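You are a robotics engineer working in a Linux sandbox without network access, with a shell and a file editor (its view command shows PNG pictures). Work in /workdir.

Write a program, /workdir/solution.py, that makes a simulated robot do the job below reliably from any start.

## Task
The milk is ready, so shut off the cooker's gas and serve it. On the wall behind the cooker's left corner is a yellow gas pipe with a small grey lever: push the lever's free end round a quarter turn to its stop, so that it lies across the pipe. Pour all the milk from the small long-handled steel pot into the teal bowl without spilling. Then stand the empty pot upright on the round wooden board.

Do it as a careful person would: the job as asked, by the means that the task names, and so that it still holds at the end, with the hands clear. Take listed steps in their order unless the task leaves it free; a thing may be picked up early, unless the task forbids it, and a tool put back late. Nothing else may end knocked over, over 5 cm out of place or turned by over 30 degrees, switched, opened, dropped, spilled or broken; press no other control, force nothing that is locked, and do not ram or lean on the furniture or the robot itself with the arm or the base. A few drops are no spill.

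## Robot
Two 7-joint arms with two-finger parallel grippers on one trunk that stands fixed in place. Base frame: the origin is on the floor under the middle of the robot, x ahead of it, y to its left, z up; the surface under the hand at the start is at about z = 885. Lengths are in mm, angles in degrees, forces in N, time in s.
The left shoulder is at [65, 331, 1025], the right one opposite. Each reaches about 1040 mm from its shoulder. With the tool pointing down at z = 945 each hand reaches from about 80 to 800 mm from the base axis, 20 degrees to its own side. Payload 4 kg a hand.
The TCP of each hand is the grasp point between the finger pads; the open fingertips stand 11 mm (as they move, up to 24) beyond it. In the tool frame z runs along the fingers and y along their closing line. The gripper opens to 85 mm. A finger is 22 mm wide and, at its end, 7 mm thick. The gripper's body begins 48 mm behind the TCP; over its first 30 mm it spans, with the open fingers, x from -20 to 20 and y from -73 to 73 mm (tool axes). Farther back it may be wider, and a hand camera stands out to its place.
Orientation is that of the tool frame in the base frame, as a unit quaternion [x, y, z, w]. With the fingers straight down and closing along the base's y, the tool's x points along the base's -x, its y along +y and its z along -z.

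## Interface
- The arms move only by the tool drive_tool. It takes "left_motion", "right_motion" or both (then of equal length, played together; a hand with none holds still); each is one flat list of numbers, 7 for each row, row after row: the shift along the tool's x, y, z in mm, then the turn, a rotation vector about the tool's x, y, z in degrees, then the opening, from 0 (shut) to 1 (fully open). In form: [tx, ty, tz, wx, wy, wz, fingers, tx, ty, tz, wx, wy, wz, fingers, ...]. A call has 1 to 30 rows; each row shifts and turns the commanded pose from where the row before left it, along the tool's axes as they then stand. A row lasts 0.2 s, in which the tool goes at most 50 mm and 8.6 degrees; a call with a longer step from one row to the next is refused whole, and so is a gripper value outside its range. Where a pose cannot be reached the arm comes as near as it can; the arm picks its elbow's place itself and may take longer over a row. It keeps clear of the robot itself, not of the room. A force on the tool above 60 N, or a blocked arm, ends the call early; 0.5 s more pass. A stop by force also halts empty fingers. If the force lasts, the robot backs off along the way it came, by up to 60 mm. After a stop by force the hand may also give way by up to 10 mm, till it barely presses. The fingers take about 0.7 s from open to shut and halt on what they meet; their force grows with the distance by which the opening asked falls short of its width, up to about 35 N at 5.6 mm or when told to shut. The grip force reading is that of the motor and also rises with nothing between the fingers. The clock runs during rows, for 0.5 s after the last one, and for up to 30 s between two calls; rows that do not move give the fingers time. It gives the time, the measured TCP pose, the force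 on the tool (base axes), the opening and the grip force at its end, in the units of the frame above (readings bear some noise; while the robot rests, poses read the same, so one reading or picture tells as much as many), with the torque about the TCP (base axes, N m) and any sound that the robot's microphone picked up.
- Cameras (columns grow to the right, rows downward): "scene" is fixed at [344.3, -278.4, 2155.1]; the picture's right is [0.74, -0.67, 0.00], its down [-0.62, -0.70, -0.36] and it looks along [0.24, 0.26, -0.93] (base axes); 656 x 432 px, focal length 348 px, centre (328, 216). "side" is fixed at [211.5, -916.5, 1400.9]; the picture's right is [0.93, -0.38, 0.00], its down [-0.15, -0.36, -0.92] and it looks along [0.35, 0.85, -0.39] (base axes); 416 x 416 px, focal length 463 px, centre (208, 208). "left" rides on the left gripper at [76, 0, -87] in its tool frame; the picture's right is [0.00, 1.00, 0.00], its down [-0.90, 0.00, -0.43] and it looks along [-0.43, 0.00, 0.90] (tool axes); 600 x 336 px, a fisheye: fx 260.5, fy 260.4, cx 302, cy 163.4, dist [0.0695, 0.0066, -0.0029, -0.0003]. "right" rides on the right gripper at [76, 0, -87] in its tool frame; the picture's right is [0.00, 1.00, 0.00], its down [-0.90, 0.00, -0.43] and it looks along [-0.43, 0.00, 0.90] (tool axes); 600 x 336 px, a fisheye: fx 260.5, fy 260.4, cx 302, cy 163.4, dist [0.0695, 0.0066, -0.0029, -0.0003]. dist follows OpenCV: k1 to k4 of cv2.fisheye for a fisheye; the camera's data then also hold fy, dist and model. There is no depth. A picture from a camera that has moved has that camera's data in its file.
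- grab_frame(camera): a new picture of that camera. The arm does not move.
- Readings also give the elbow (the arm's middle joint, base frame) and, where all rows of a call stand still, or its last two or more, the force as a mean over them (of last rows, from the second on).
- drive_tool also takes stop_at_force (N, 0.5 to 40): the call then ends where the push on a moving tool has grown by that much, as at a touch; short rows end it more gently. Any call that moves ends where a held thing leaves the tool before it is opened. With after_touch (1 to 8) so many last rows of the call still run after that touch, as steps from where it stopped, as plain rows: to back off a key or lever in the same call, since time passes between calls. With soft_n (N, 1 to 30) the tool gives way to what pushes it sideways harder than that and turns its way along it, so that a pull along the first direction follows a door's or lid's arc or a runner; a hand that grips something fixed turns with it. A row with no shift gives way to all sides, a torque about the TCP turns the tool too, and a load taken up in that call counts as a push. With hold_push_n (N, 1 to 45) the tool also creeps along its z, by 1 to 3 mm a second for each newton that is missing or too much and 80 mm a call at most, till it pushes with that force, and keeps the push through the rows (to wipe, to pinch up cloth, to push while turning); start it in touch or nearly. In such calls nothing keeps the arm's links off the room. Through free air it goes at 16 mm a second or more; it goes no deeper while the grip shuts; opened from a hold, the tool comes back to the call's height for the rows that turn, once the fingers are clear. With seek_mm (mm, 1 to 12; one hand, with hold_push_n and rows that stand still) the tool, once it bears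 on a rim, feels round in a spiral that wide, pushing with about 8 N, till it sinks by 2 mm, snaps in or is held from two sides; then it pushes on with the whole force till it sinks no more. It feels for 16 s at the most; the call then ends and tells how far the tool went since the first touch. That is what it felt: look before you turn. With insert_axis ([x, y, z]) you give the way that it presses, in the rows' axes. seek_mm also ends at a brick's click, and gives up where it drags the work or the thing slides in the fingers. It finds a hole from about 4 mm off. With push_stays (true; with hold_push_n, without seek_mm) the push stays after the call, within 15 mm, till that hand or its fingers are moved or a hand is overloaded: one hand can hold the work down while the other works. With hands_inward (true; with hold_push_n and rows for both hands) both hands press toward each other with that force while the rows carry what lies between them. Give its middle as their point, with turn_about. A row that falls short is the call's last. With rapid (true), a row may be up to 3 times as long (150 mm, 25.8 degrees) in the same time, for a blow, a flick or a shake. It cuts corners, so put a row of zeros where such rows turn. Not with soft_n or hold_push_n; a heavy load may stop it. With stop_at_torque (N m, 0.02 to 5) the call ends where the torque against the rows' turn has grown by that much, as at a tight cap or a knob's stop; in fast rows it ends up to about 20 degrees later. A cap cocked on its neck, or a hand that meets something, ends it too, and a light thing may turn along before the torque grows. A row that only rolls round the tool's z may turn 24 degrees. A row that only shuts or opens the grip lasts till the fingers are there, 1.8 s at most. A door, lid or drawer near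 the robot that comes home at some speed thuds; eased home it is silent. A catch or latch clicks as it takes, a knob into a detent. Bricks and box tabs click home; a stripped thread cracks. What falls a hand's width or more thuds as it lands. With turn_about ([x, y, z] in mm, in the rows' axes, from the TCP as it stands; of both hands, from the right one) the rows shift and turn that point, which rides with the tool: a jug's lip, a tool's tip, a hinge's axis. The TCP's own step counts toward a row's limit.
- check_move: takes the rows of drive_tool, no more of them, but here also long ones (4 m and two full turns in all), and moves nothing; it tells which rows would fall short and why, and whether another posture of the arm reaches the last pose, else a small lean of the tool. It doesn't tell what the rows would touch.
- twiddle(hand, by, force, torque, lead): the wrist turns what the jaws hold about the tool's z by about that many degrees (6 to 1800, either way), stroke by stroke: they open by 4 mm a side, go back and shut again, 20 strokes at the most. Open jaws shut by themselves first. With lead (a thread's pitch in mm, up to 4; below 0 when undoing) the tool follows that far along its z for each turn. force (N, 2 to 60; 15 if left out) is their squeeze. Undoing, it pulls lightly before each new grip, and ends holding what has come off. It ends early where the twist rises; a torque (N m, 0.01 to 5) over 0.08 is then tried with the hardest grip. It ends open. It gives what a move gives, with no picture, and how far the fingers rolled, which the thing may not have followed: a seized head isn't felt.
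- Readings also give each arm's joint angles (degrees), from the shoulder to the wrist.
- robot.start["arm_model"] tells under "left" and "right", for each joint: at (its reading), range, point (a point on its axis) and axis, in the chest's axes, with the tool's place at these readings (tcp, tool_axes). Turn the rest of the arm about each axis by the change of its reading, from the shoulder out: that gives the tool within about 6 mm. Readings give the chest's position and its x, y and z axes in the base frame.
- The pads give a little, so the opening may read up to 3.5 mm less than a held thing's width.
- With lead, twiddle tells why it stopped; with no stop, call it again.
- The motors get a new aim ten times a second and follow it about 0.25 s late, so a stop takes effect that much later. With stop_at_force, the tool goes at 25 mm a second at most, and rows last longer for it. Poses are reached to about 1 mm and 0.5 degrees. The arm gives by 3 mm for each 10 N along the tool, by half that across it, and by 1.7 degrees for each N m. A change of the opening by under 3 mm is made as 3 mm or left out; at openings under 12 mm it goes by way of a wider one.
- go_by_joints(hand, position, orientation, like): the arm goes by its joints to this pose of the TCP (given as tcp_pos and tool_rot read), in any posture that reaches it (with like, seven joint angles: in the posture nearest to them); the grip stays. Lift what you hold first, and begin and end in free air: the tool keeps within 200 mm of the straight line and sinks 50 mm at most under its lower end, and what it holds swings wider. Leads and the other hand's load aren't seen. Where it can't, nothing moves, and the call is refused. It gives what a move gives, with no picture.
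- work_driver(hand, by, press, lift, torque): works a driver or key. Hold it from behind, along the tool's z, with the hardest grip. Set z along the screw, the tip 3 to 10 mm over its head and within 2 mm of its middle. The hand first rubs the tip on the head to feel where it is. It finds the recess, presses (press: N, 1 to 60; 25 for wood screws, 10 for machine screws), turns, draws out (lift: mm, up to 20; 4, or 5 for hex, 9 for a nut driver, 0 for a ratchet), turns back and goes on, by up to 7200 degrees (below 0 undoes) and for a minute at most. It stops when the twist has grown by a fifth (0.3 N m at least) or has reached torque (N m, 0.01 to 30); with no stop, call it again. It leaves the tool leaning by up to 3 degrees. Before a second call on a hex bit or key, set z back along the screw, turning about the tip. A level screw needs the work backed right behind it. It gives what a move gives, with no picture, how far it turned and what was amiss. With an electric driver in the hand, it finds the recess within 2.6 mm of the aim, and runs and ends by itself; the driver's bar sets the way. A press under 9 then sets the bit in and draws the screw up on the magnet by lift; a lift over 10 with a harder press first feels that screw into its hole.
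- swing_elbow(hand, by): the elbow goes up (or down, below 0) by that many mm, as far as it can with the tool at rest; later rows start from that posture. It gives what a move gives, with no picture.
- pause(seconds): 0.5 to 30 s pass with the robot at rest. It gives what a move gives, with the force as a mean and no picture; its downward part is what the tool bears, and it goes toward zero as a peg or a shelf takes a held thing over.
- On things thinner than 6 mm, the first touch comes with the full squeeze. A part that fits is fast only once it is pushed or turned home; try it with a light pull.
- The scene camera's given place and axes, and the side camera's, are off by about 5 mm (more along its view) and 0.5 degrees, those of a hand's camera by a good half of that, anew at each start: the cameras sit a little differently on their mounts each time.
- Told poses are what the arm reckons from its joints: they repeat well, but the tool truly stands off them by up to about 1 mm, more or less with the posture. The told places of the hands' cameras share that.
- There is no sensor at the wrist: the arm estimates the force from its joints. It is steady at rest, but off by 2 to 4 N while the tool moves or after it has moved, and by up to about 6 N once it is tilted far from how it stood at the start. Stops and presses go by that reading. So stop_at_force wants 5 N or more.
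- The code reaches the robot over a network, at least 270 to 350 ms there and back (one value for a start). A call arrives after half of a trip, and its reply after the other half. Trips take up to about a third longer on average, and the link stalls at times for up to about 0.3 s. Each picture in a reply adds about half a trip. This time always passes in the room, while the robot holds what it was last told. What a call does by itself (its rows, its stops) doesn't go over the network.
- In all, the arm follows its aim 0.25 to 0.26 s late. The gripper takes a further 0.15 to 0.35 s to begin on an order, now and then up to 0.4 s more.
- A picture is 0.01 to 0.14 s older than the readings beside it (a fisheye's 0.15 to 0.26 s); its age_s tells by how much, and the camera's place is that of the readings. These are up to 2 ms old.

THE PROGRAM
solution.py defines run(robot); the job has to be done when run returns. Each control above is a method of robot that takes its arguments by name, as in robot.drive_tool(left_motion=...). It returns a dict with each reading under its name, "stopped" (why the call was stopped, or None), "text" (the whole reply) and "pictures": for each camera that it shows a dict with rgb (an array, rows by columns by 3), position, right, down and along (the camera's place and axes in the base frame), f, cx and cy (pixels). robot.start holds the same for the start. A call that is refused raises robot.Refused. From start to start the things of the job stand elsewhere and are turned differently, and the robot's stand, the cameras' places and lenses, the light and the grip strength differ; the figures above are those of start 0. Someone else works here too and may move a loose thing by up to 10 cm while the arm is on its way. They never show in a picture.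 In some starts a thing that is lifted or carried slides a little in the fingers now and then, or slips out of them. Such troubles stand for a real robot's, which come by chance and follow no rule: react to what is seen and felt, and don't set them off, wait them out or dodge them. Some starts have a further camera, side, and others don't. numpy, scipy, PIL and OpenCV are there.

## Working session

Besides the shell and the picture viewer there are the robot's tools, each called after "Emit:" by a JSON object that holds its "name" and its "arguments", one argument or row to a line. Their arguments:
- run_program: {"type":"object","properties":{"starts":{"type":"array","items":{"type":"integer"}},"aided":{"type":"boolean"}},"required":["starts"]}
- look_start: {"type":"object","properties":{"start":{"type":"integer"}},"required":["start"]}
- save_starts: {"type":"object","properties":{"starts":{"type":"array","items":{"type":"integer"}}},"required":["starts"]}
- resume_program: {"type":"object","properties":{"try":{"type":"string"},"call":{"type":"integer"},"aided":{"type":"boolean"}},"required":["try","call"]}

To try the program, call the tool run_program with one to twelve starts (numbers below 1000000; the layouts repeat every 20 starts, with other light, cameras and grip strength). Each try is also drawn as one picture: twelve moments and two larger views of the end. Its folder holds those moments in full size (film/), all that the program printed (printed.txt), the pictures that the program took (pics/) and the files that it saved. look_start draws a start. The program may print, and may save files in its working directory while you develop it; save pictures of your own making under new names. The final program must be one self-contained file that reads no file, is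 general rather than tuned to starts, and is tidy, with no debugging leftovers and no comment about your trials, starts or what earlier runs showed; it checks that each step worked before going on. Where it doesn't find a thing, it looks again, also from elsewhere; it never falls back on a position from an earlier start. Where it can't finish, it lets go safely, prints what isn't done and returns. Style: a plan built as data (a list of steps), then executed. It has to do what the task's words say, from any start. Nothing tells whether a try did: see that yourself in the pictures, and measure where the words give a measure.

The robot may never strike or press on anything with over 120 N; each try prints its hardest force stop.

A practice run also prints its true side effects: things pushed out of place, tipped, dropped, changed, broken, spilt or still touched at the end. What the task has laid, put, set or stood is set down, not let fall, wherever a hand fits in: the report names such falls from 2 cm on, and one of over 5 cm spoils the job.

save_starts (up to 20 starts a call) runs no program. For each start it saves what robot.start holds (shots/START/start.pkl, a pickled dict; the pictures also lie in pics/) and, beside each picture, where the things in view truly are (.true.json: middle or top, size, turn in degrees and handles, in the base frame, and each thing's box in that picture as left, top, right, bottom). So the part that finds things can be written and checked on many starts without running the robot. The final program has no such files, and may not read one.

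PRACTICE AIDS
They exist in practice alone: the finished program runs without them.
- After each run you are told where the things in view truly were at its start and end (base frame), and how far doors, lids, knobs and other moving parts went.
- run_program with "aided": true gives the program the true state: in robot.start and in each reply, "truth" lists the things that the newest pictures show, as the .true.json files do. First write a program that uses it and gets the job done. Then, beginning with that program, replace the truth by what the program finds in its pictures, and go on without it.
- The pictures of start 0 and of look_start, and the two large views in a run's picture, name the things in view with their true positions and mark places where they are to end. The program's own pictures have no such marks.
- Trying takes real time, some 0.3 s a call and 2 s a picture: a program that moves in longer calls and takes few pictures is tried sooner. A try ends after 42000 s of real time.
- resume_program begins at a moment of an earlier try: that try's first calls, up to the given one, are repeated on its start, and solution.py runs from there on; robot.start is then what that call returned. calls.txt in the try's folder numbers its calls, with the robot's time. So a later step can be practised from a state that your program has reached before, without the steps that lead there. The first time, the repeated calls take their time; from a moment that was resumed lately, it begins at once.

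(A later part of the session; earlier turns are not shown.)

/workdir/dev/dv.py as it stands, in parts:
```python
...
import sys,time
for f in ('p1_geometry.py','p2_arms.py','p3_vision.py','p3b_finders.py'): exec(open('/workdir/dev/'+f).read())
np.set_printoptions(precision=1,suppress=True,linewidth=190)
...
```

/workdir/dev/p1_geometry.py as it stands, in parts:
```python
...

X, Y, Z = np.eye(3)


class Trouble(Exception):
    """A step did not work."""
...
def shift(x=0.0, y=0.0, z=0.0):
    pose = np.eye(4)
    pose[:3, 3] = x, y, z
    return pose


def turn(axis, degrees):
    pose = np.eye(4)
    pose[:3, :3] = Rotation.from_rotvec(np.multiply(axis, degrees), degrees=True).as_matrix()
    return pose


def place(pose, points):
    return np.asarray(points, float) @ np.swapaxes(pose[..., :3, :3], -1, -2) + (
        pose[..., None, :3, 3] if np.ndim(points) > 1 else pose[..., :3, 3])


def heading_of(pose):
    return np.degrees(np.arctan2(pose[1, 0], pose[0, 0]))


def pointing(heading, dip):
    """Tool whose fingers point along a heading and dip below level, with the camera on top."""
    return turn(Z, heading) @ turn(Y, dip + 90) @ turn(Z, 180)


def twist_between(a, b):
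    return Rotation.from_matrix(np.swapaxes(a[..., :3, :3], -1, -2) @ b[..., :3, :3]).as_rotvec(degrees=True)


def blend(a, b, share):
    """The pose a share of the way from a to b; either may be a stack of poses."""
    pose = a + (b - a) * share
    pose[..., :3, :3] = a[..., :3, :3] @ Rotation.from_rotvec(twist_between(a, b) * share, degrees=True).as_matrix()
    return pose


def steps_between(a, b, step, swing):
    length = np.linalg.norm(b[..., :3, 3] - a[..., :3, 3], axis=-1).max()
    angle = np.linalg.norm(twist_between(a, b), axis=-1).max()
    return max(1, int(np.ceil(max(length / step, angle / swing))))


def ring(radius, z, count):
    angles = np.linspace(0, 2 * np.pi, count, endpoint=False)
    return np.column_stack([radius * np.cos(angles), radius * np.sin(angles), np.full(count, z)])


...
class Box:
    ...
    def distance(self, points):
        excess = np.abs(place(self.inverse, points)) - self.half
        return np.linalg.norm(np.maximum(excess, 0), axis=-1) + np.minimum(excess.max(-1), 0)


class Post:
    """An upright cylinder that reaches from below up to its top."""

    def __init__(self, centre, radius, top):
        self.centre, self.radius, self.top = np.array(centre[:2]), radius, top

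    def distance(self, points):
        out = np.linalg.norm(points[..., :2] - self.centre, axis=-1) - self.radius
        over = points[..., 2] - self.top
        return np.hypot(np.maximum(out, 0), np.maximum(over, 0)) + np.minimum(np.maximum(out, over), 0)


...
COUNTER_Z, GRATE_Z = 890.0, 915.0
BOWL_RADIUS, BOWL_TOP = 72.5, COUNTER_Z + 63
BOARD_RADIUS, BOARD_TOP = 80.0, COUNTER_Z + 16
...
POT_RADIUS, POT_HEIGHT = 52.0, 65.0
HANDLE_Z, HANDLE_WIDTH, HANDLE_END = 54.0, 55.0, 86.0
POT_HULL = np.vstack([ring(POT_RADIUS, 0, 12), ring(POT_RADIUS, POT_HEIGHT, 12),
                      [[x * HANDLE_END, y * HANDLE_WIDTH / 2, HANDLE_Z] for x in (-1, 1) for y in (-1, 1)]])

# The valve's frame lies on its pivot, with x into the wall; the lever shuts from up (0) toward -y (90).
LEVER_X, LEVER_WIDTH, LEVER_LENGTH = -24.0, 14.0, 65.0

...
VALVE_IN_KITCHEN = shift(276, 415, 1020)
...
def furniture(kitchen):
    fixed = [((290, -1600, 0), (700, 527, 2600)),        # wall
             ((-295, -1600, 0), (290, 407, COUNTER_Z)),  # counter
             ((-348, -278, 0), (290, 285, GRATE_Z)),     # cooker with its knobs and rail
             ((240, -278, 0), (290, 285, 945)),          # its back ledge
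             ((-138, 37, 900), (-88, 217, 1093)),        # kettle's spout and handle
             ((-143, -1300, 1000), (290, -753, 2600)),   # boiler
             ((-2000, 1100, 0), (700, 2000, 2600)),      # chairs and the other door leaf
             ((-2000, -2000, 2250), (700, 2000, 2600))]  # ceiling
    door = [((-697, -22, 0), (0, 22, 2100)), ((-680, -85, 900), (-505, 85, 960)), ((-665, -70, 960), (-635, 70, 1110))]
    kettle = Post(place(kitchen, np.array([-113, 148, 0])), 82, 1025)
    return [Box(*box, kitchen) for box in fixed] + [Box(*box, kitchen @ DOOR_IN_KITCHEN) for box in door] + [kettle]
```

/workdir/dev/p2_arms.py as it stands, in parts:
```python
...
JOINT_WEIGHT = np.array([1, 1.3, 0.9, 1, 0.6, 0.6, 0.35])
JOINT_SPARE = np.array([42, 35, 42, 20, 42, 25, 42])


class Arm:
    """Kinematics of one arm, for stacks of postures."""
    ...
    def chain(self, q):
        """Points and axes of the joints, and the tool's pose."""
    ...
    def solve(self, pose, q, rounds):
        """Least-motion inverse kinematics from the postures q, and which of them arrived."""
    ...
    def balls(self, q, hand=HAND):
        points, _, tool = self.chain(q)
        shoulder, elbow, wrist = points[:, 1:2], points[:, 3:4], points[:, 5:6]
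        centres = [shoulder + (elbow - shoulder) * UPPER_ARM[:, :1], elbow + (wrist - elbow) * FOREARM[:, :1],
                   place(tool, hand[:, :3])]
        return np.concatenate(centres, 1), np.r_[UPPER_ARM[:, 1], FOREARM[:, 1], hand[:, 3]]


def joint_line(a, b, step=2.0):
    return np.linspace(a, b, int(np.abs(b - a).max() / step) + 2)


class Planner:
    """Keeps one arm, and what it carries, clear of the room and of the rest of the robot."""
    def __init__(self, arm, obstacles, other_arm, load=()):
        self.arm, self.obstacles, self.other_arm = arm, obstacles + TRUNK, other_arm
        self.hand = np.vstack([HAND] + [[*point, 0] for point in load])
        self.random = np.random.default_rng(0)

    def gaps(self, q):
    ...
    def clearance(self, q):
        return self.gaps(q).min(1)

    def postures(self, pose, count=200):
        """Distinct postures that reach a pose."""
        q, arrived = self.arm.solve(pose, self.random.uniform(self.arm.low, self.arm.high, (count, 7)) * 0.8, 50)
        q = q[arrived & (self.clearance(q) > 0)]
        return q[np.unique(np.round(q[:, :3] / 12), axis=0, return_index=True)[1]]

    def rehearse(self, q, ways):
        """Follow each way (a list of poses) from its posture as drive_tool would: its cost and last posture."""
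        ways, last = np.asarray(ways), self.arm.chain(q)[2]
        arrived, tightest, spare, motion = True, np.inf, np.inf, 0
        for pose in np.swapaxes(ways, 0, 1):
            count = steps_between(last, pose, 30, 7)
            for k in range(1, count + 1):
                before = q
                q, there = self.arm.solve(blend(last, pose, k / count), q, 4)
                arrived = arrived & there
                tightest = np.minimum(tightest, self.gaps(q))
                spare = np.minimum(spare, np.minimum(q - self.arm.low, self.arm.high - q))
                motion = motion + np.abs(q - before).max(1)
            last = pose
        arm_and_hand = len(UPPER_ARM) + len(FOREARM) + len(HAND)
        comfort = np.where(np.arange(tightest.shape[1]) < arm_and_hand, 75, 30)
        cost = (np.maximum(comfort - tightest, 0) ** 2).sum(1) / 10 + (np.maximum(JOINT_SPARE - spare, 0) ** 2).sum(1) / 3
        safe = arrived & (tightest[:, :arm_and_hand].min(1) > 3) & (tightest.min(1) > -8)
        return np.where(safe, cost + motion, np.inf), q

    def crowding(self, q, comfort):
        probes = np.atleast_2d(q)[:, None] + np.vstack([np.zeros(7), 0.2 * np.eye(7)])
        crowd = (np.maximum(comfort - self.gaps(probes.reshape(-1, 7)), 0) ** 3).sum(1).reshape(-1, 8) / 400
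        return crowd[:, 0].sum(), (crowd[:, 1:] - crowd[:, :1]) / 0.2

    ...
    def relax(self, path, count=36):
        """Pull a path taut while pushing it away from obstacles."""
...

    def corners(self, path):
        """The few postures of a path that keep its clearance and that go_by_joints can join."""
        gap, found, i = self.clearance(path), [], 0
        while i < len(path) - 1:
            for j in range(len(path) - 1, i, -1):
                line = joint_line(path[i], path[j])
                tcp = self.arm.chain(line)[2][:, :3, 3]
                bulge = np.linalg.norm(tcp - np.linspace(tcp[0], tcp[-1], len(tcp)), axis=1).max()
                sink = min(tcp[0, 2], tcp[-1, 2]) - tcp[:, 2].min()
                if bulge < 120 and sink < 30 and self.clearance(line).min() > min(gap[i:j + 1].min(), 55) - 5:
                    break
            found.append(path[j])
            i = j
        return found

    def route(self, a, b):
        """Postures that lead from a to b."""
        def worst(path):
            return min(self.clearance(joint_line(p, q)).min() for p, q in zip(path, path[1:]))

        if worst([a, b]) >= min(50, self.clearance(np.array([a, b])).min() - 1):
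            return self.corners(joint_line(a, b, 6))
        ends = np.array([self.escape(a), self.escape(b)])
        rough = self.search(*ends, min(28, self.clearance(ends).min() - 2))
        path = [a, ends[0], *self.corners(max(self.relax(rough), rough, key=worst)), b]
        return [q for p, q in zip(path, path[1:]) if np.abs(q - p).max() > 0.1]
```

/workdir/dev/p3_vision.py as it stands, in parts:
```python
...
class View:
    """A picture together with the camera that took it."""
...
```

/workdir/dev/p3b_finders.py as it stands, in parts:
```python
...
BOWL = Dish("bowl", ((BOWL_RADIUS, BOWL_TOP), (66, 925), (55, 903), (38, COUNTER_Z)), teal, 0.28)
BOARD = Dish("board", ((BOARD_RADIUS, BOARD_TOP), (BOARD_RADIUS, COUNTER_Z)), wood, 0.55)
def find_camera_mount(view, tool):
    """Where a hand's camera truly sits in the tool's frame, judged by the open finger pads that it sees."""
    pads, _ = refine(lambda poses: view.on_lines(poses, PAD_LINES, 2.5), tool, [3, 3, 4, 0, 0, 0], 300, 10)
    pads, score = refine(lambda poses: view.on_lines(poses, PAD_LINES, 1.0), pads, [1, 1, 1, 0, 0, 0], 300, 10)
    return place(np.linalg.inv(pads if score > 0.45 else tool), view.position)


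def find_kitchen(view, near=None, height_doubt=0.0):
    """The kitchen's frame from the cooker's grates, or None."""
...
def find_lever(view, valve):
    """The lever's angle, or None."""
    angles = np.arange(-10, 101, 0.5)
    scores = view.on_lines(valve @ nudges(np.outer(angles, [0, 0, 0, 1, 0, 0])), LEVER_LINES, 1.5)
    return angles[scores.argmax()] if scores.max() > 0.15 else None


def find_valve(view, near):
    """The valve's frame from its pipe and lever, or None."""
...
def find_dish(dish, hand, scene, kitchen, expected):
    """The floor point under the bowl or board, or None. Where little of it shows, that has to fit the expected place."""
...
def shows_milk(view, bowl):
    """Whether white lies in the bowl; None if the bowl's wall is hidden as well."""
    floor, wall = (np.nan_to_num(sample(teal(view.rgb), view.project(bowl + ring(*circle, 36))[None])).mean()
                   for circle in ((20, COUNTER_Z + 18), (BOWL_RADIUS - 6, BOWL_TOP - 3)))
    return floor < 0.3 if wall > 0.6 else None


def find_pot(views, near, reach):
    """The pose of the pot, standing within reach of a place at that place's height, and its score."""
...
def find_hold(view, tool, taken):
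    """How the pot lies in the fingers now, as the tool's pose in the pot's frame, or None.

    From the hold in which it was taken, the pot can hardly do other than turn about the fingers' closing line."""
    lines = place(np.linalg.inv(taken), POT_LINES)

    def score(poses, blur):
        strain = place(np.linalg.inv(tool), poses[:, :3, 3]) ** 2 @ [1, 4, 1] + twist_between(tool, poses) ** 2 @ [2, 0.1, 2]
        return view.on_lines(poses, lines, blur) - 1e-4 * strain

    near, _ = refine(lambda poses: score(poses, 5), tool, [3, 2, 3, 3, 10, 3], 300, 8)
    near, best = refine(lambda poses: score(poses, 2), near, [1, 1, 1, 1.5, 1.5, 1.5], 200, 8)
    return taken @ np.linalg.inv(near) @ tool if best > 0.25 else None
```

View /workdir/out/a.png

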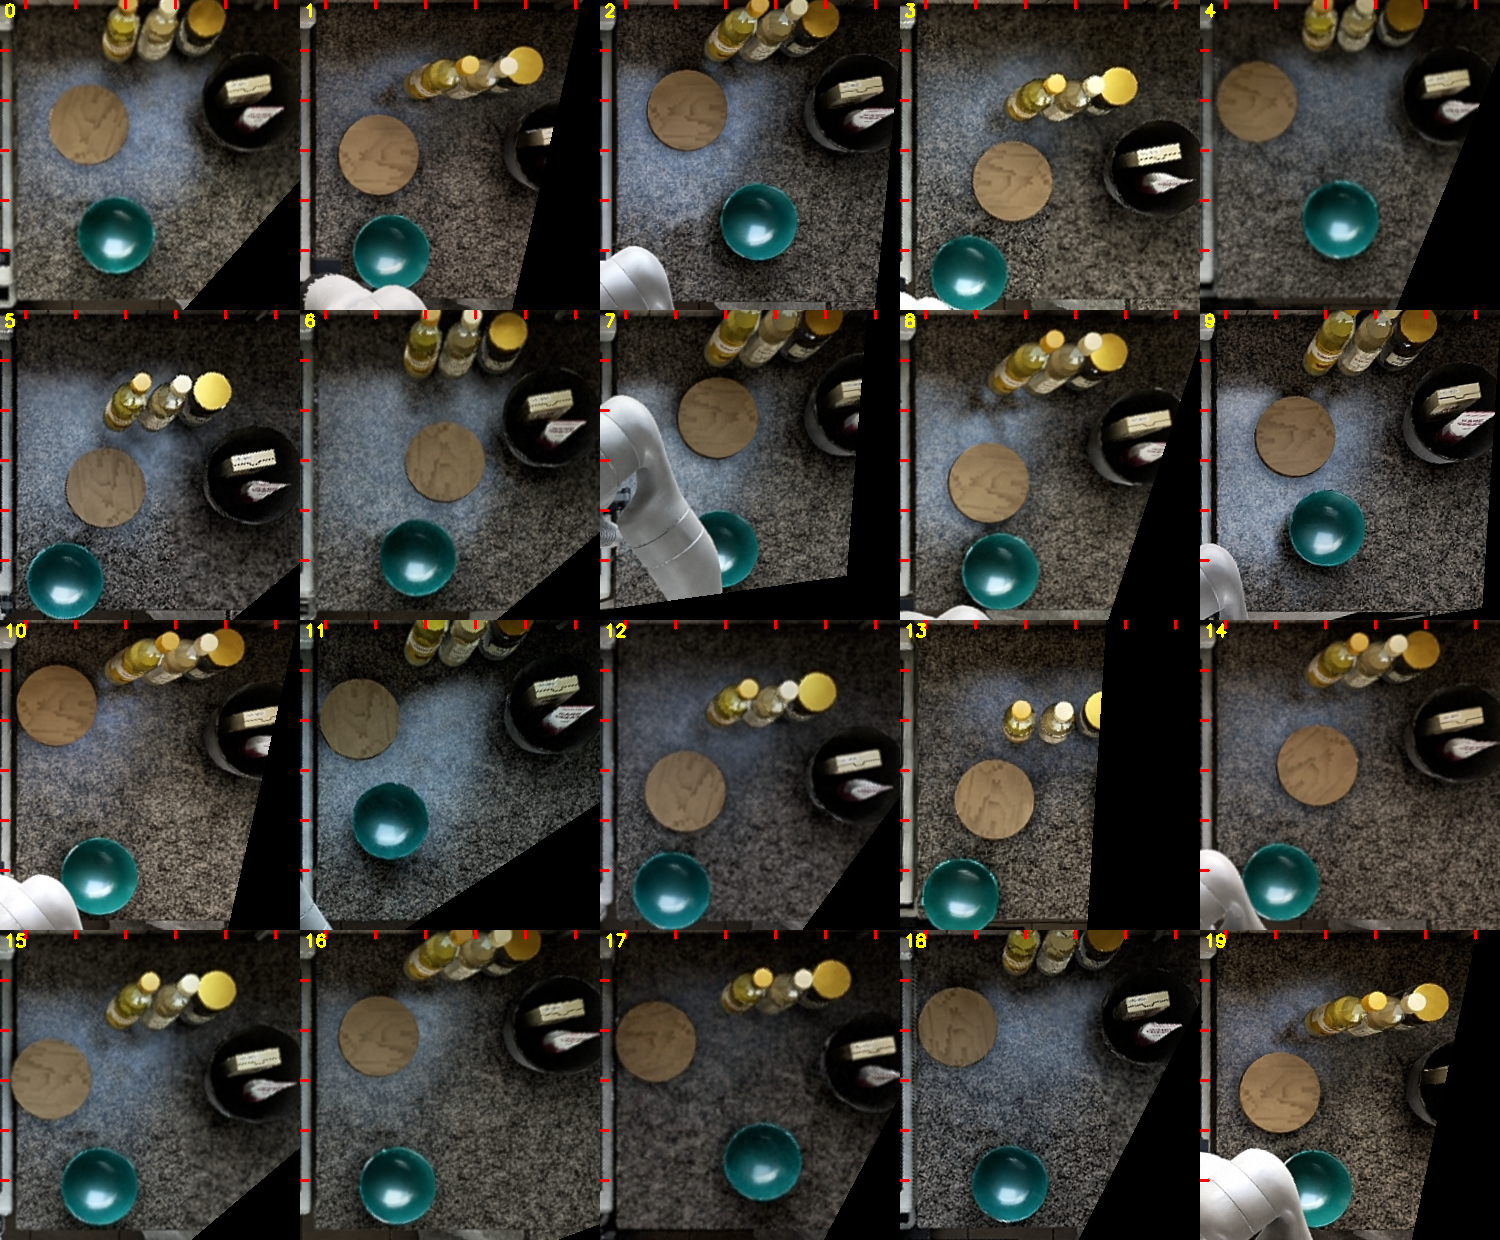

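```bash
cd /workdir/dev; python3 - <<'E'
s=open('p1_geometry.py').read()
s=s.replace("X, Y, Z = np.eye(3)\n","X, Y, Z = np.eye(3)\nRANDOM = np.random.default_rng(0)\n")
s=s.replace('''def pointing(''','''def tilt_of(pose):
    return np.degrees(np.arccos(np.clip(pose[2, 2], -1, 1)))


def apart(a, b):
    return np.linalg.norm(a[..., :3, 3] - b[..., :3, 3], axis=-1)


def pointing(''')
s=s.replace("    length = np.linalg.norm(b[..., :3, 3] - a[..., :3, 3], axis=-1).max()\n","")
s=s.replace("max(length / step,","max(apart(a, b).max() / step,")
s=s.replace('''             ((-143, -1300, 1000), (290, -753, 2600)),   # boiler
''','''             ((-130, -850, 890), (210, -640, 1010)),     # room for the basket
             ((-143, -1300, 1000), (290, -753, 2600)),   # boiler
''')
s=s.rstrip()+'''


def bottles(kitchen, board):
    """The room behind the board, where the bottles stand."""
    front = np.clip(place(np.linalg.inv(kitchen), board)[0] + 110, 50, 250)
    return Box((front, -700, COUNTER_Z), (290, -445, 1125), kitchen)


'''
open('p1_geometry.py','w').write(s)

s=open('p2_arms.py').read()
s=s.replace("        self.random = np.random.default_rng(0)\n","").replace("self.random.","RANDOM.")
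a=s.index("    def postures"); b=s.index("    def rehearse")
s=s[:a]+s[b:]
s=s.replace('''    def crowding(''','''    def entries(self, way, now):
        """The best few postures from which to follow a way: their costs, and the first and last postures."""
        q, arrived = self.arm.solve(way[0], RANDOM.uniform(self.arm.low, self.arm.high, (200, 7)) * 0.8, 50)
        q = q[arrived & (self.clearance(q) > 0)]
        if not len(q):
            return []
        q = q[np.unique(np.round(q[:, :3] / 12), axis=0, return_index=True)[1]]
        cost, last = self.rehearse(q, [way])
        cost += 0.4 * np.linalg.norm((q - now) * JOINT_WEIGHT, axis=1)
        return [(cost[k], q[k], last[k]) for k in np.argsort(cost)[:16] if np.isfinite(cost[k])]

    def crowding(''')
a=s.index("    def corners"); b=s.index("    def route")
s=s[:a]+'''    def corners(self, path):
        """The postures of a path that join it in short legs and keep its clearance."""
        path = np.vstack([joint_line(p, q, 4)[:-1] for p, q in zip(path, path[1:])] + [path[-1]])
        gap, found, i = self.clearance(path), [], 0
        while i < len(path) - 1:
            for j in range(len(path) - 1, i, -1):
                short = np.abs(path[j] - path[i]).max() <= LONGEST_LEG
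                if short and self.clearance(joint_line(path[i], path[j])).min() > min(gap[i:j + 1].min(), 55) - 4:
                    break
            found.append(path[j])
            i = j
        return found

'''+s[b:]
s=s.replace("return self.corners(joint_line(a, b, 6))","return self.corners([a, b])")
s=s.replace('''        path = [a, ends[0], *self.corners(max(self.relax(rough), rough, key=worst)), b]
        return [q for p, q in zip(path, path[1:]) if np.abs(q - p).max() > 0.1]
''','''        return self.corners([a, *max(self.relax(rough), rough, key=worst), b])
''')
s=s.replace("JOINT_SPARE = np.array([42, 35, 42, 20, 42, 25, 42])\n","JOINT_SPARE = np.array([42, 35, 42, 20, 42, 25, 42])\nLONGEST_LEG = 22.0  # go_by_joints keeps to the posture asked for only over short legs\n")
open('p2_arms.py','w').write(s)
s=open('p3b_finders.py').read()
s=s.replace("if best > 0.25 else None","if best > 0.29 else None")
s=s.replace('''    """Whether white lies in the bowl; None if the bowl's wall is hidden as well."""''','''    """Whether white lies in the bowl; None if the bowl is hidden."""''')
open('p3b_finders.py','w').write(s)
E
cat > p4_body.py <<'E'
# ---------------------------------------------------------------- the robot

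class Body:
    """Moves the robot, takes its pictures and keeps its latest readings."""

    def __init__(self, robot):
        self.robot, self.readings = robot, robot.start
        self.arms = {side: Arm(robot.start, side) for side in ("left", "right")}
        self.opening = {side: 1.0 for side in self.arms}
        self.mounts = {side: find_camera_mount(View(robot.start["pictures"][side]), self.tool(side)) for side in self.arms}
        self.scene_correction = np.eye(4)

    def call(self, control, **arguments):
        """Use one of the robot's controls; tells why it was stopped, if it was."""
        try:
            self.readings = {**self.readings, **getattr(self.robot, control)(**arguments)}
        except self.robot.Refused as refusal:
            raise Trouble(f"{control} was refused: {refusal}") from None
        return self.readings["stopped"]

    def read(self, side, name):
        return np.array(self.readings[f"{side}_{name}"])

    def joints(self, side):
        return self.read(side, "joint angles")

    def tool(self, side):
        pose = shift(*self.read(side, "tcp_pos"))
        pose[:3, :3] = Rotation.from_quat(self.read(side, "tool_rot")).as_matrix()
        return pose

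    def look(self, camera):
        self.call("grab_frame", camera=camera)
        picture = self.readings["pictures"][camera]
        if camera == "scene":
            return View(picture, self.scene_correction)
        return View(picture, shift(*(place(self.tool(camera), self.mounts[camera]) - picture["position"])))

    def planner(self, side, obstacles, load=()):
        other = "left" if side == "right" else "right"
        centres, radii = self.arms[other].balls(self.joints(other))
        return Planner(self.arms[side], obstacles, (centres[0], radii), load)

    def travel(self, side, posture, obstacles):
        """Take the empty hand to a posture through the joints, planning anew where the arm strays from the way."""
        planner = self.planner(side, obstacles)
        for _ in range(5):
            for corner in planner.route(self.joints(side), posture):
                pose = planner.arm.chain(corner)[2][0]
                if self.call("go_by_joints", hand=side, position=pose[:3, 3].tolist(), like=corner.tolist(),
                             orientation=Rotation.from_matrix(pose[:3, :3]).as_quat().tolist()):
                    raise Trouble(f"the {side} arm was stopped on its way")
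                LOG(self, side, f'leg c{planner.clearance(corner)[0]:.0f}/{planner.clearance(self.joints(side))[0]:.0f}', corner)  #DEV
                if np.abs(self.joints(side) - corner).max() > 12:
                    break
            else:
                return
        raise Trouble(f"the {side} arm does not keep to its way")

    def drive(self, side, poses, **options):
        """Pass through the poses, one a row; tells why the move was stopped, if it was."""
        poses = [self.tool(side), *poses]
        rows = [[*place(np.linalg.inv(a), b[:3, 3]), *twist_between(a, b), self.opening[side]] for a, b in zip(poses, poses[1:])]
        stopped = self.call("drive_tool", **{f"{side}_motion": np.ravel(rows).tolist()}, **options)
        LOG(self, side, f'drive{len(rows)}', poses[-1])  #DEV
        return stopped

    def follow(self, side, poses):
        """Pass through the poses in free air."""
        if self.drive(side, poses):
            raise Trouble(f"the {side} arm was stopped: {self.readings['stopped']}")
        if apart(self.tool(side), poses[-1]) > 12:
            raise Trouble(f"the {side} arm fell short")

    def glide(self, side, goal, step=18.0, swing=4.0):
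        """Go straight to a pose, starting and ending gently."""
        start = self.tool(side)
        count = steps_between(start, goal, step, swing) + 1
        calls = -(-count // 30)
        shares = (1 - np.cos(np.linspace(0, np.pi, -(-count // calls) + 1)[1:])) / 2
        for call in range(calls):
            self.follow(side, [blend(start, goal, (call + share) / calls) for share in shares])

    def feel(self, side, goal, force, step):
        """Creep toward a nearby pose; true if a touch ended the move."""
        start = self.tool(side)
        count = min(30, steps_between(start, goal, step, 1.0))
        return bool(self.drive(side, [blend(start, goal, k / count) for k in range(1, count + 1)], stop_at_force=force))

    def grip(self, side, opening):
        self.opening[side] = opening
        self.drive(side, [self.tool(side)] * 3)


E
cat > p5_job.py <<'E'
# ---------------------------------------------------------------- poses for the lever and the pot

VALVE_LOOKOUT = shift(-110, -25, 35)
CARRY_Z = GRATE_Z + 60
HALF_OPEN = 0.45

# A slow trickle runs down the pot's wall and sprays, so the pot is tipped briskly, low over the bowl's middle.
POUR_TILTS = np.r_[0, 2, 6, 11, np.arange(17, 109, 6.5), 111, 112]
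LIP_INSET, RIM_GAP, EMPTY_TILT = 52.0, 10.0, 104.0

# The hand takes the pot's rim on one side; the milk leaves between the other side and the far handle.
Grasp = namedtuple("Grasp", "hold spout")
GRASPS = [Grasp(turn(Z, flip + side * 20) @ shift(-6, -side * 50, 62) @ pointing(0, dip), flip + side * 65)
          for flip in (0, 180) for side in (-1, 1) for dip in (40, 55)]


def behind_lever(valve, hand, angle, gap=0.0):
    """Tool pose in which the shut fingertips lie a gap behind the lever's free end."""
    touch = place(turn(X, angle), np.array([LEVER_X, LEVER_WIDTH / 2 + gap, LEVER_LENGTH - 10]))
    return valve @ shift(*touch) @ shift(0, 13, 13) @ hand @ shift(z=-10)


def tipped(spout, tilt):
    """Pose of the pot that pours along x into a bowl at the origin, as low as clears the bowl's rim."""
    pot = shift(LIP_INSET - BOWL_RADIUS, 0, BOWL_TOP) @ turn(Y, tilt) @ shift(-POT_RADIUS, 0, -POT_HEIGHT) @ turn(Z, -spout)
    rises = np.arange(90, 5, -0.5)
    rim = place(np.linalg.inv(pot), ring(BOWL_RADIUS, BOWL_TOP, 90) - rises[:, None, None] * Z)
    gaps = np.min([part.distance(rim).min(1) for part in POT_PARTS], 0)
    return shift(z=rises[np.argmin(np.r_[gaps[:-1] > RIM_GAP, False])]) @ pot


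def pour_ways(bowl, grasp, tilts):
    """The pot's poses through the tilts, for each of a fan of directions in which it may pour."""
    poses = np.array([tipped(grasp.spout, tilt) for tilt in tilts])
    straight = grasp.spout - 180 * round(grasp.spout / 180)
    return np.array([shift(*bowl) @ turn(Z, straight + angle) @ poses for angle in range(-90, 76, 15)])


# ---------------------------------------------------------------- the job

class Job:
    """What is known of the things, and the actions of which the plan is made."""

    def __init__(self, robot):
        self.body = Body(robot)
        self.kitchen = self.valve = self.pusher = self.lever = None
        self.dishes = {BOWL: None, BOARD: None}
        self.pot = self.grasp = self.hold = self.tipping = None
        self.poured = False

    # ------------------------------------------------ knowing the room

    def obstacles(self):
        if self.kitchen is None:
            return []
        things = furniture(self.kitchen)
        things += [Post(at, dish.profile[0][0] + 2, dish.profile[0][1]) for dish, at in self.dishes.items() if at is not None]
        return things + [bottles(self.kitchen, self.kitchen[:3, 3] if self.dishes[BOARD] is None else self.dishes[BOARD])]

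    def easiest(self, side, ways):
        """The index of the way of tool poses that the arm follows best from where it is."""
        load = place(np.linalg.inv(self.hold), POT_HULL) if side == "right" and self.hold is not None else ()
        postures = np.tile(self.body.joints(side), (len(ways), 1))
        cost = self.body.planner(side, self.obstacles(), load).rehearse(postures, ways)[0]
        NOTE('easiest', cost.round())  #DEV
        if not np.isfinite(cost.min()):
            raise Trouble(f"the {side} arm has no free way on from here")
        return cost.argmin()

    def observe(self, *needed):
        """Look at the bowl, the board and the pot in the hand; gives the hand's view and the scene's."""
        hand, scene = self.body.look("right"), self.body.look("scene")
        if self.hold is not None:
            self.check_hold(hand)
        for dish, expected in self.dishes.items():
            found = find_dish(dish, hand, scene, self.kitchen, expected)
            NOTE(dish.name, found, truth=dish.name)  #DEV
            if found is not None:
                self.dishes[dish] = found
            elif dish in needed:
                raise Trouble(f"the {dish.name} is not to be seen")
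        return hand, scene

    def held_pot(self):
        return self.body.tool("right") @ np.linalg.inv(self.hold)

    def fingers_empty(self):
        return self.body.read("right", "grip_width") < 1.5

    def check_hold(self, view):
        hold = None if self.fingers_empty() else find_hold(view, self.body.tool("right"), self.grasp.hold)
        if hold is None:
            raise Trouble("the pot is not seen in the fingers")
        self.hold = hold
        NOTE('held', place(self.held_pot(), 32.5 * Z), 'tilt', tilt_of(self.held_pot()).round(), 'slid', twist_between(self.grasp.hold, hold), truth='pot')  #DEV

    def find_cooker(self):
        in_scene = find_kitchen(self.body.look("scene"), height_doubt=8)
        guess = None if in_scene is None else shift(*in_scene[:2, 3]) @ turn(Z, heading_of(in_scene))
        by_hand = find_kitchen(self.body.look("right"), guess)
        self.kitchen = guess if by_hand is None else by_hand
        if self.kitchen is None:
            raise Trouble("the cooker is not to be seen")
        if in_scene is not None:
            self.body.scene_correction = self.kitchen @ np.linalg.inv(in_scene)
        NOTE('kitchen', self.kitchen[:3, 3], heading_of(self.kitchen).round(1), by_hand is not None)  #DEV

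    # ------------------------------------------------ the gas valve

    def face_valve(self):
        if self.pusher is not None:
            return
        valve, options = self.kitchen @ VALVE_IN_KITCHEN, []
        planner = self.body.planner("left", self.obstacles())
        for hand in pointing(16, 22), pointing(22, 28):
            way = [valve @ VALVE_LOOKOUT @ hand, behind_lever(valve, hand, 0, 8) @ shift(z=-35),
                   *[behind_lever(valve, hand, angle) for angle in (0, 30, 60, 90)], valve @ VALVE_LOOKOUT @ hand]
            options += [(cost, first, hand) for cost, first, _ in planner.entries(way, self.body.joints("left"))]
        if not options:
            raise Trouble("the valve is out of reach")
        _, posture, hand = min(options, key=lambda option: option[0])
        self.body.travel("left", posture, self.obstacles())
        self.pusher = hand

    def read_lever(self):
        view = self.body.look("left")
        valve = find_valve(view, self.kitchen @ VALVE_IN_KITCHEN)
        lever = None if valve is None else find_lever(view, valve)
        if lever is None:
            raise Trouble("the valve's lever is not to be seen")
        self.valve, self.lever = valve, lever
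        NOTE('valve', valve[:3, 3], lever, truth='valve')  #DEV

    def push_lever(self):
        """Push in short strokes, each from where the lever has got to, since the arm gives under a stiff lever."""
        body, valve, hand = self.body, self.valve, self.pusher
        angles = np.arange(-10.0, 101.0)
        arc = np.array([behind_lever(valve, hand, angle) for angle in angles])

        def reached():
            return angles[apart(arc, body.tool("left")).argmin()]

        ready = behind_lever(valve, hand, self.lever, 8)
        body.opening["left"] = 0.0
        body.glide("left", ready @ shift(z=-45))
        if body.feel("left", ready, 9, 4):
            raise Trouble("the fingers met something on their way behind the lever")
        for _ in range(20):
            if reached() > 74:
                break
            goal = behind_lever(valve, hand, reached() + 10)
            body.drive("left", [blend(body.tool("left"), goal, share) for share in (1 / 3, 2 / 3, 1)])
        for force in 15, 30, 40:
            body.feel("left", behind_lever(valve, hand, 90, -25), force, 2)
            if reached() > 86:
                break
        body.glide("left", behind_lever(valve, hand, min(reached(), 90), 15))
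        body.glide("left", valve @ VALVE_LOOKOUT @ hand)
        body.grip("left", 1.0)

    def check_lever(self):
        self.read_lever()
        if self.lever < 87:
            raise Trouble(f"the lever stands at {self.lever:.0f} of 90 degrees")

    # ------------------------------------------------ taking the pot

    def locate_pot(self):
        """Search the cooker, the board and the counter."""
        views = self.observe(BOWL, BOARD)
        places = [(self.kitchen @ shift(z=GRATE_Z), 238), (shift(*self.dishes[BOARD]) @ shift(z=BOARD_TOP), 70),
                  (self.kitchen @ shift(-20, -500, COUNTER_Z), 238)]
        pot, score = max((find_pot(views, *where) for where in places), key=lambda found: found[1])
        NOTE('pot', pot[:3, 3], heading_of(pot).round(), score.round(2), truth='pot')  #DEV
        if score < 0.3:
            raise Trouble("the pot is not to be seen")
        self.pot = pot

    def pot_moved(self, reach):
        """Look at the standing pot from close by; true if it is not where it was thought to be."""
        pot, score = find_pot([self.body.look("right")], self.pot, reach)
        NOTE('pot close', pot[:3, 3], heading_of(pot).round(), score.round(2), truth='pot')  #DEV
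        if score < 0.35:
            raise Trouble("the pot is not to be seen from close by")
        moved, self.pot = apart(pot, self.pot) > 5, pot
        return moved

    def choose_grasp(self):
        """The grasp, and the posture to start it from, with which the arm does the rest best."""
        body, options = self.body, []
        for grasp in GRASPS:
            tool = self.pot @ grasp.hold
            if tool[0, 2] < 0:
                continue
            way = [tool @ shift(z=-110), tool, shift(z=CARRY_Z - self.pot[2, 3]) @ tool]
            entries = body.planner("right", self.obstacles()).entries(way, body.joints("right"))
            if not entries:
                continue
            cost, first, last = map(np.array, zip(*entries))
            ways = (self.board_ways() if self.poured else pour_ways(self.dishes[BOWL], grasp, (0, 40, 80, 115, 60, 0))) @ grasp.hold
            loaded = body.planner("right", self.obstacles(), place(np.linalg.inv(grasp.hold), POT_HULL))
            onward = loaded.rehearse(np.repeat(last, len(ways), 0), np.tile(ways, (len(last), 1, 1, 1)))[0]
            cost += onward.reshape(len(last), -1).min(1)
            NOTE('grasp', grasp.spout, np.degrees(np.arcsin(-grasp.hold[2, 2])).round(), cost.min().round(), first[cost.argmin()].round())  #DEV
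            options += [option for option in zip(cost, first, [grasp] * len(cost)) if np.isfinite(option[0])]
        if not options:
            raise Trouble("the pot is out of reach")
        return min(options, key=lambda option: option[0])[1:]

    def take_pot(self):
        if self.hold is not None:
            return
        body = self.body
        self.locate_pot()
        posture, self.grasp = self.choose_grasp()
        body.travel("right", posture, self.obstacles() + [Post(self.pot[:3, 3], 60, self.pot[2, 3] + 70)])
        for _ in range(3):
            self.pot_moved(112)
            body.opening["right"] = HALF_OPEN
            body.glide("right", self.pot @ self.grasp.hold @ shift(z=-110))
            body.glide("right", self.pot @ self.grasp.hold @ shift(z=-50))
            if not self.pot_moved(112):
                break
            body.glide("right", body.tool("right") @ shift(z=-60))
        else:
            raise Trouble("the pot does not stay in one place")
        if body.feel("right", self.pot @ self.grasp.hold, 8, 4):
            raise Trouble("the fingers met something on their way over the rim")
        body.grip("right", 0.0)
        self.check_hold(body.look("right"))
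        body.glide("right", shift(z=CARRY_Z - self.pot[2, 3]) @ body.tool("right"), 10)

    def hover(self, dish, pose_over):
        """Bring the pot to its pose over a dish, following the dish if it was moved and the pot if it slid."""
        for _ in range(4):
            self.body.glide("right", pose_over(self.dishes[dish]) @ self.hold, 15, 3)
            self.observe(dish)
            wanted = pose_over(self.dishes[dish])
            if apart(wanted, self.held_pot()) < 12 and tilt_of(self.held_pot()) < 8:
                return wanted
        raise Trouble(f"the pot does not come to rest over the {dish.name}")

    # ------------------------------------------------ pouring

    def carry_to_bowl(self):
        self.observe(BOWL)
        ways = pour_ways(self.dishes[BOWL], self.grasp, POUR_TILTS)
        way = ways[self.easiest("right", ways[:, [0, 8, 14, -1, 10, 0]] @ self.hold)]
        self.tipping = shift(*-self.dishes[BOWL]) @ way
        self.hover(BOWL, lambda bowl: shift(*bowl) @ shift(z=12) @ self.tipping[0])

    def pour(self):
        body, poses = self.body, shift(*self.dishes[BOWL]) @ self.tipping
        body.glide("right", poses[0] @ self.hold, 6, 2)
        body.follow("right", poses[1:] @ self.hold)
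        self.check_hold(body.look("right"))
        if tilt_of(self.held_pot()) < EMPTY_TILT + 3:
            body.glide("right", poses[-1] @ self.hold)
            self.check_hold(body.look("right"))
        steepest = tilt_of(self.held_pot())
        body.call("pause", seconds=2)
        body.glide("right", shift(z=8) @ poses[-1] @ self.hold)
        body.follow("right", shift(z=8) @ poses[-2::-1] @ self.hold)
        if steepest < EMPTY_TILT:
            raise Trouble(f"the pot was tipped by only {steepest:.0f} degrees")

    def check_bowl(self):
        _, scene = self.observe()
        if shows_milk(scene, self.dishes[BOWL]) is False:
            raise Trouble("there is no milk in the bowl")
        self.poured = True

    # ------------------------------------------------ standing the pot on the board

    def board_ways(self):
        """The pot's poses above and on the board, for each way round that it may stand."""
        return np.array([[shift(*self.dishes[BOARD][:2], z) @ turn(Z, heading) for z in (CARRY_Z, BOARD_TOP)]
                         for heading in range(-180, 180, 15)])

    def carry_to_board(self):
        self.observe(BOARD)
        ways = self.board_ways()
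        above = shift(*-self.dishes[BOARD]) @ ways[self.easiest("right", ways @ self.hold), 0]
        self.pot = shift(z=BOARD_TOP - CARRY_Z) @ self.hover(BOARD, lambda board: shift(*board) @ above)

    def set_down(self):
        """Lower the pot to where it is to stand, feel it touch, let go and draw back."""
        body = self.body
        body.glide("right", shift(z=25) @ self.pot @ self.hold, 10, 3)
        self.check_hold(body.look("right"))
        body.glide("right", shift(z=12) @ self.pot @ self.hold, 6, 2)
        for _ in range(3):
            touched = body.feel("right", shift(z=-12) @ self.pot @ self.hold, 6, 1.5)
            if self.held_pot()[2, 3] < self.pot[2, 3] + 5:
                break
        else:
            raise Trouble("the pot met something before it was down")
        if not touched:
            raise Trouble("nothing bears the pot")
        self.let_go()

    def let_go(self):
        self.hold = None
        self.body.grip("right", HALF_OPEN)
        self.body.glide("right", self.body.tool("right") @ shift(z=-110))
        self.body.grip("right", 1.0)

    def check_pot(self):
        self.pot_moved(56)
        self.observe(BOARD)
        off = np.linalg.norm((self.pot[:3, 3] - self.dishes[BOARD])[:2])
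        if off > BOARD_RADIUS - POT_RADIUS:
            raise Trouble(f"the pot stands {off:.0f} mm off the board's middle")

    # ------------------------------------------------ after a trouble

    def step_aside(self, side, reach, height):
        """Move up and aside, to see things from elsewhere; a held pot is levelled."""
        tool = self.body.tool(side)
        if side == "right" and self.hold is not None:
            pot = self.held_pot()
            tool = shift(*pot[:3, 3]) @ turn(Z, heading_of(pot)) @ self.hold
        raised = shift(z=max(0, height - tool[2, 3])) @ tool
        offsets = RANDOM.permutation(ring(reach, 0, 12))[:5]
        ways = [[raised, shift(*offset) @ raised] for offset in offsets]
        for pose in ways[self.easiest(side, ways)]:
            self.body.glide(side, pose, 12, 3)

    def recover_left(self):
        if self.body.opening["left"] < 1:
            self.body.glide("left", self.valve @ VALVE_LOOKOUT @ self.pusher)
            self.body.grip("left", 1.0)
        elif self.pusher is not None and self.lever is None:
            self.step_aside("left", 30, 0)

    def recover_right(self):
        if self.body.opening["right"] < 1 and (self.hold is None or self.fingers_empty()):
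            self.let_go()
        self.step_aside("right", 90, 1130 if self.hold is None else 1080)

    def give_up(self):
        """Put a pot that is still held back where it last stood or was to stand."""
        if self.hold is not None:
            self.body.glide("right", shift(z=CARRY_Z - self.pot[2, 3]) @ self.pot @ self.hold, 12, 3)
            self.set_down()


Step = namedtuple("Step", "aim actions recovery")
PLAN = [
    Step("find the cooker", [Job.find_cooker], Job.recover_right),
    Step("shut the gas valve", [Job.face_valve, Job.read_lever, Job.push_lever, Job.check_lever], Job.recover_left),
    Step("pour the milk into the bowl", [Job.take_pot, Job.carry_to_bowl, Job.pour, Job.check_bowl], Job.recover_right),
    Step("stand the pot on the board", [Job.take_pot, Job.carry_to_board, Job.set_down, Job.check_pot], Job.recover_right),
]
ATTEMPTS = 5


def attempt(job, actions):
    """Do the actions in turn; true if all of them worked."""
    try:
        for action in actions:
            NOTE('>>', action.__name__)  #DEV
            action(job)
    except Trouble as trouble:
        print(f"  trouble: {trouble}")
        NOTE('TROUBLE', trouble)  #DEV
        return False
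    return True


def run(robot):
    job = Job(robot)
    for number, step in enumerate(PLAN):
        for _ in range(ATTEMPTS):
            if attempt(job, step.actions):
                print(f"done: {step.aim}")
                break
            attempt(job, [step.recovery])
        else:
            attempt(job, [Job.give_up])
            print("not done: " + "; ".join(left.aim for left in PLAN[number:]))
            return
E
cat > devlog.py <<'E'


_F = open('log.txt', 'w'); _T = {}; _DATA = []
np.set_printoptions(suppress=True, linewidth=200, precision=1)
def NOTE(*a, truth=None):
    t = ''
    if truth and _T:
        t = [v for k, v in _T.items() if truth in k]
        t = 'TRUE ' + str({k: t[0][k] for k in ('centre', 'pivot', 'now', 'tilt', 'yaw') if k in t[0]}) if t else ''
    print(*a, t, file=_F, flush=True)
def LOG(body, side, what, target=None):
    r = body.readings
    extra = [l for l in r['text'].split('\n') if l and not l.startswith(('time_s', 'left_', 'right_', 'chest ')) and 'joints allow' not in l]
    d = f"dq{np.abs(body.joints(side) - target).max():.0f}" if target.ndim == 1 else f"dp{(body.tool(side) - target)[:3, 3].round(1)}"
    NOTE(f"  {r['time_s']:.0f} {side[0]} {what} p{body.read(side,'tcp_pos').round()} q{body.joints(side).round().astype(int)} {d} F{body.read(side,'contact_force')} w{r[side+'_grip_width']}", *extra)
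_look = Body.look
def _devlook(self, camera):
    v = _look(self, camera)
    _T.update({t['name']: t for t in self.readings.get('truth') or []})
    _DATA.append(dict(cam=camera, time=self.readings['time_s'], rgb=v.rgb.astype(np.uint8), view={k: getattr(v, k) for k in ('position', 'axes', 'focus', 'centre', 'bend')}, truth=dict(_T), tool={s: self.tool(s) for s in self.arms}))
    NOTE('  look', camera, len(_DATA) - 1)
    return v
Body.look = _devlook
_run = run
def run(robot):
    import pickle
    try:
        _run(robot)
    finally:
        pickle.dump(_DATA, open('looks.pkl', 'wb'))
E
python3 - <<'E'
s=open('/workdir/dev/p1_geometry.py').read()
s=s.replace('''class Post:
    """An upright cylinder that reaches from below up to its top."""

    def __init__(self, centre, radius, top):
        self.centre, self.radius, self.top = np.array(centre[:2]), radius, top
''','''class Post:
    """An upright cylinder that stands on the x-y plane."""

    def __init__(self, centre, radius, top):
        self.centre, self.radius, self.top = np.array(centre[:2]), radius, top
''').replace("over = points[..., 2] - self.top","over = np.maximum(points[..., 2] - self.top, -points[..., 2])")
s=s.replace('''# The valve's frame''','''# The valve's frame''').replace('''for y in (-1, 1)]])
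''','''for y in (-1, 1)]])
POT_PARTS = [Post((0, 0), POT_RADIUS, POT_HEIGHT),
             Box((-HANDLE_END, -HANDLE_WIDTH / 2, HANDLE_Z - 3), (HANDLE_END, HANDLE_WIDTH / 2, HANDLE_Z + 3))]
''')
open('/workdir/dev/p1_geometry.py','w').write(s)
s=open('/workdir/dev/p3b_finders.py').read()
s=s.replace("return floor < 0.3 if wall > 0.6 else None","return bool(floor < 0.3) if wall > 0.6 else None")
open('/workdir/dev/p3b_finders.py','w').write(s)
E
cat > build.sh <<'E'
#!/bin/bash
# build.sh dev|final [outfile]
cd /workdir/dev; out=${2:-../solution.py}
P="p1_geometry.py p2_arms.py p3_vision.py p3b_finders.py p4_body.py p5_job.py"
if [ "$1" = dev ]; then cat $P devlog.py > $out; else cat $P | grep -v '#DEV' > $out; fi
python3 -c "import ast;ast.parse(open('$out').read())"; wc -l $out
E
chmod +x build.sh; ./build.sh dev
```

```text
1084 ../solution.py
```

```bash
cd /workdir/dev; sed -i 's/%180-90),.5)/%180-90),np.float64(.5))/' mock.py; time python3 mock.py 'range(0,40)' 2>&1 | tail -50
```

```text
1 10s legs 23 clear L24 R48 grasp -65 55.0 1414.0 [ 43.  35.   2.  63.  32.  67. -71.] [1124.0, 1189.0] []
0 11s legs 21 clear L24 R31 grasp -65 55.0 1453.0 [ 29.  47. -45.  52.  66.  86. -84.] [1180.0, 1197.0] []
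2 12s legs 20 clear L24 R47 grasp -65 55.0 1438.0 [  18.   53.  -63.   51. -100.  -90.  100.] [1094.0, 1227.0] []
3 12s legs 24 clear L24 R67 grasp -65 55.0 1486.0 [ 24.  46. -40.  51.  61.  81. -76.] [1173.0, 1293.0] []
5 10s legs 22 clear L24 R67 grasp -65 55.0 1447.0 [ 22.  47. -44.  51.  65.  82. -77.] [1139.0, 1278.0] []
4 11s legs 17 clear L24 R42 grasp -65 55.0 1483.0 [  14.   46.  -69.   71. -103.  -93.   84.] [1149.0, 1203.0] []
7 8s legs 20 clear L24 R40 grasp -65 55.0 1433.0 [ 37.  38. -26.  62.  51.  78. -86.] [1148.0, 1252.0] []
6 11s legs 23 clear L24 R53 grasp -65 55.0 1348.0 [ 24.  46. -39.  51.  61.  80. -76.] [1056.0, 1298.0] []
8 10s legs 21 clear L24 R62 grasp -65 55.0 1337.0 [ 17.  49. -45.  47.  65.  80. -70.] [1042.0, 1210.0] []
9 10s legs 22 clear L24 R34 grasp -65 55.0 1321.0 [ 41.  44.  22.  49.  11.  65. -50.] [1054.0, 1220.0] []
10 11s legs 22 clear L24 R50 grasp -65 55.0 1377.0 [ 43.  35.   2.  63.  32.  67. -71.] [1090.0, 1226.0] []
11 11s legs 22 clear L24 R67 grasp -65 55.0 1420.0 [  16.   49.  -66.   62. -101.  -92.   91.] [1101.0, 1228.0] []
12 10s legs 21 clear L24 R66 grasp -65 55.0 1381.0 [ 33.  37. -17.  63.  45.  71. -77.] [1091.0, 1199.0] []
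13 12s legs 19 clear L24 R39 grasp -65 55.0 1585.0 [ 33.  32. -23.  72.  48.  72. -85.] [1293.0, 1380.0] []
14 10s legs 21 clear L24 R57 grasp -65 55.0 1489.0 [ 39.  42. -17.  53.  45.  77. -77.] [1195.0, 1258.0] []
15 11s legs 24 clear L24 R60 grasp -65 55.0 1392.0 [ 18.  52. -60.  51.  78.  89. -80.] [1074.0, 1204.0] []
17 8s legs 14 clear L24 R52 grasp 65 55.0 1811.0 [ 42.  30.  31.  76. -22.  43.  12.] [1493.0, 1302.0] []
16 14s legs 25 clear L17 R67 grasp -65 55.0 1248.0 [ -4.  51. -59.  53.  73.  76. -62.] [946.0, 1207.0] []
18 10s legs 19 clear L24 R65 grasp -65 55.0 1340.0 [ 33.  32. -23.  72.  48.  72. -84.] [1052.0, 1215.0] []
19 9s legs 19 clear L24 R67 grasp -65 55.0 1340.0 [ 33.  32. -23.  72.  48.  72. -85.] [1051.0, 1183.0] []
20 10s legs 22 clear L24 R31 grasp -65 55.0 1451.0 [ 29.  47. -45.  52.  66.  86. -84.] [1180.0, 1197.0] []
21 9s legs 18 clear L24 R47 grasp -65 55.0 1414.0 [ 43.  35.   2.  64.  32.  67. -71.] [1125.0, 1189.0] []
23 10s legs 21 clear L24 R67 grasp -65 55.0 1450.0 [ 22.  47. -44.  51.  65.  82. -77.] [1143.0, 1292.0] []
22 11s legs 23 clear L24 R47 grasp -65 55.0 1417.0 [ 18.  52. -60.  51.  78.  89. -80.] [1088.0, 1216.0] []
25 10s legs 24 clear L24 R57 grasp -65 55.0 1469.0 [ 18.  52. -60.  51.  78.  89. -80.] [1140.0, 1275.0] []
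24 12s legs 17 clear L24 R42 grasp -65 55.0 1483.0 [  14.   46.  -69.   71. -103.  -93.   84.] [1150.0, 1202.0] []
26 9s legs 22 clear L24 R53 grasp -65 55.0 1348.0 [ 24.  46. -39.  51.  61.  80. -76.] [1056.0, 1298.0] []
27 10s legs 16 clear L24 R34 grasp 65 55.0 2105.0 [-15.  21. -53.  96.  37.  40. -33.] [1793.0, 1403.0] []
29 11s legs 22 clear L24 R34 grasp -65 55.0 1315.0 [ 38.  43.  16.  49.  16.  66. -53.] [1055.0, 1220.0] []
28 13s legs 22 clear L24 R67 grasp -65 55.0 1332.0 [ 15.  51. -53.  47.  72.  83. -72.] [1035.0, 1209.0] []
31 10s legs 19 clear L24 R67 grasp -65 55.0 1401.0 [ 17.  46. -59.  62.  73.  88. -87.] [1098.0, 1202.0] []
30 10s legs 23 clear L24 R50 grasp -65 55.0 1377.0 [ 43.  35.   2.  64.  32.  67. -71.] [1089.0, 1226.0] []
32 11s legs 18 clear L24 R66 grasp -65 55.0 1380.0 [ 33.  37. -17.  63.  45.  71. -77.] [1091.0, 1199.0] []
33 10s legs 19 clear L24 R39 grasp -65 55.0 1587.0 [ 33.  32. -23.  72.  48.  72. -85.] [1294.0, 1380.0] []
34 10s legs 17 clear L24 R57 grasp -65 55.0 1489.0 [ 39.  42. -17.  53.  45.  77. -77.] [1195.0, 1258.0] []
35 10s legs 24 clear L24 R58 grasp -65 55.0 1393.0 [ 18.  52. -60.  51.  78.  89. -80.] [1074.0, 1204.0] []
37 9s legs 18 clear L24 R44 grasp 65 55.0 1825.0 [ 44.  30.  33.  76. -24.  44.  13.] [1496.0, 1298.0] []
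38 10s legs 19 clear L24 R65 grasp -65 55.0 1341.0 [ 33.  32. -23.  72.  48.  72. -84.] [1051.0, 1214.0] []
36 20s legs 27 clear L17 R67 grasp -65 55.0 1247.0 [ -5.  53. -67.  53.  79.  80. -63.] [945.0, 1209.0] []
39 10s legs 19 clear L24 R67 grasp -65 55.0 1340.0 [ 33.  32. -23.  72.  48.  72. -85.] [1051.0, 1183.0] []
real	3m39.194s
user	7m1.614s
sys	0m3.472s
```

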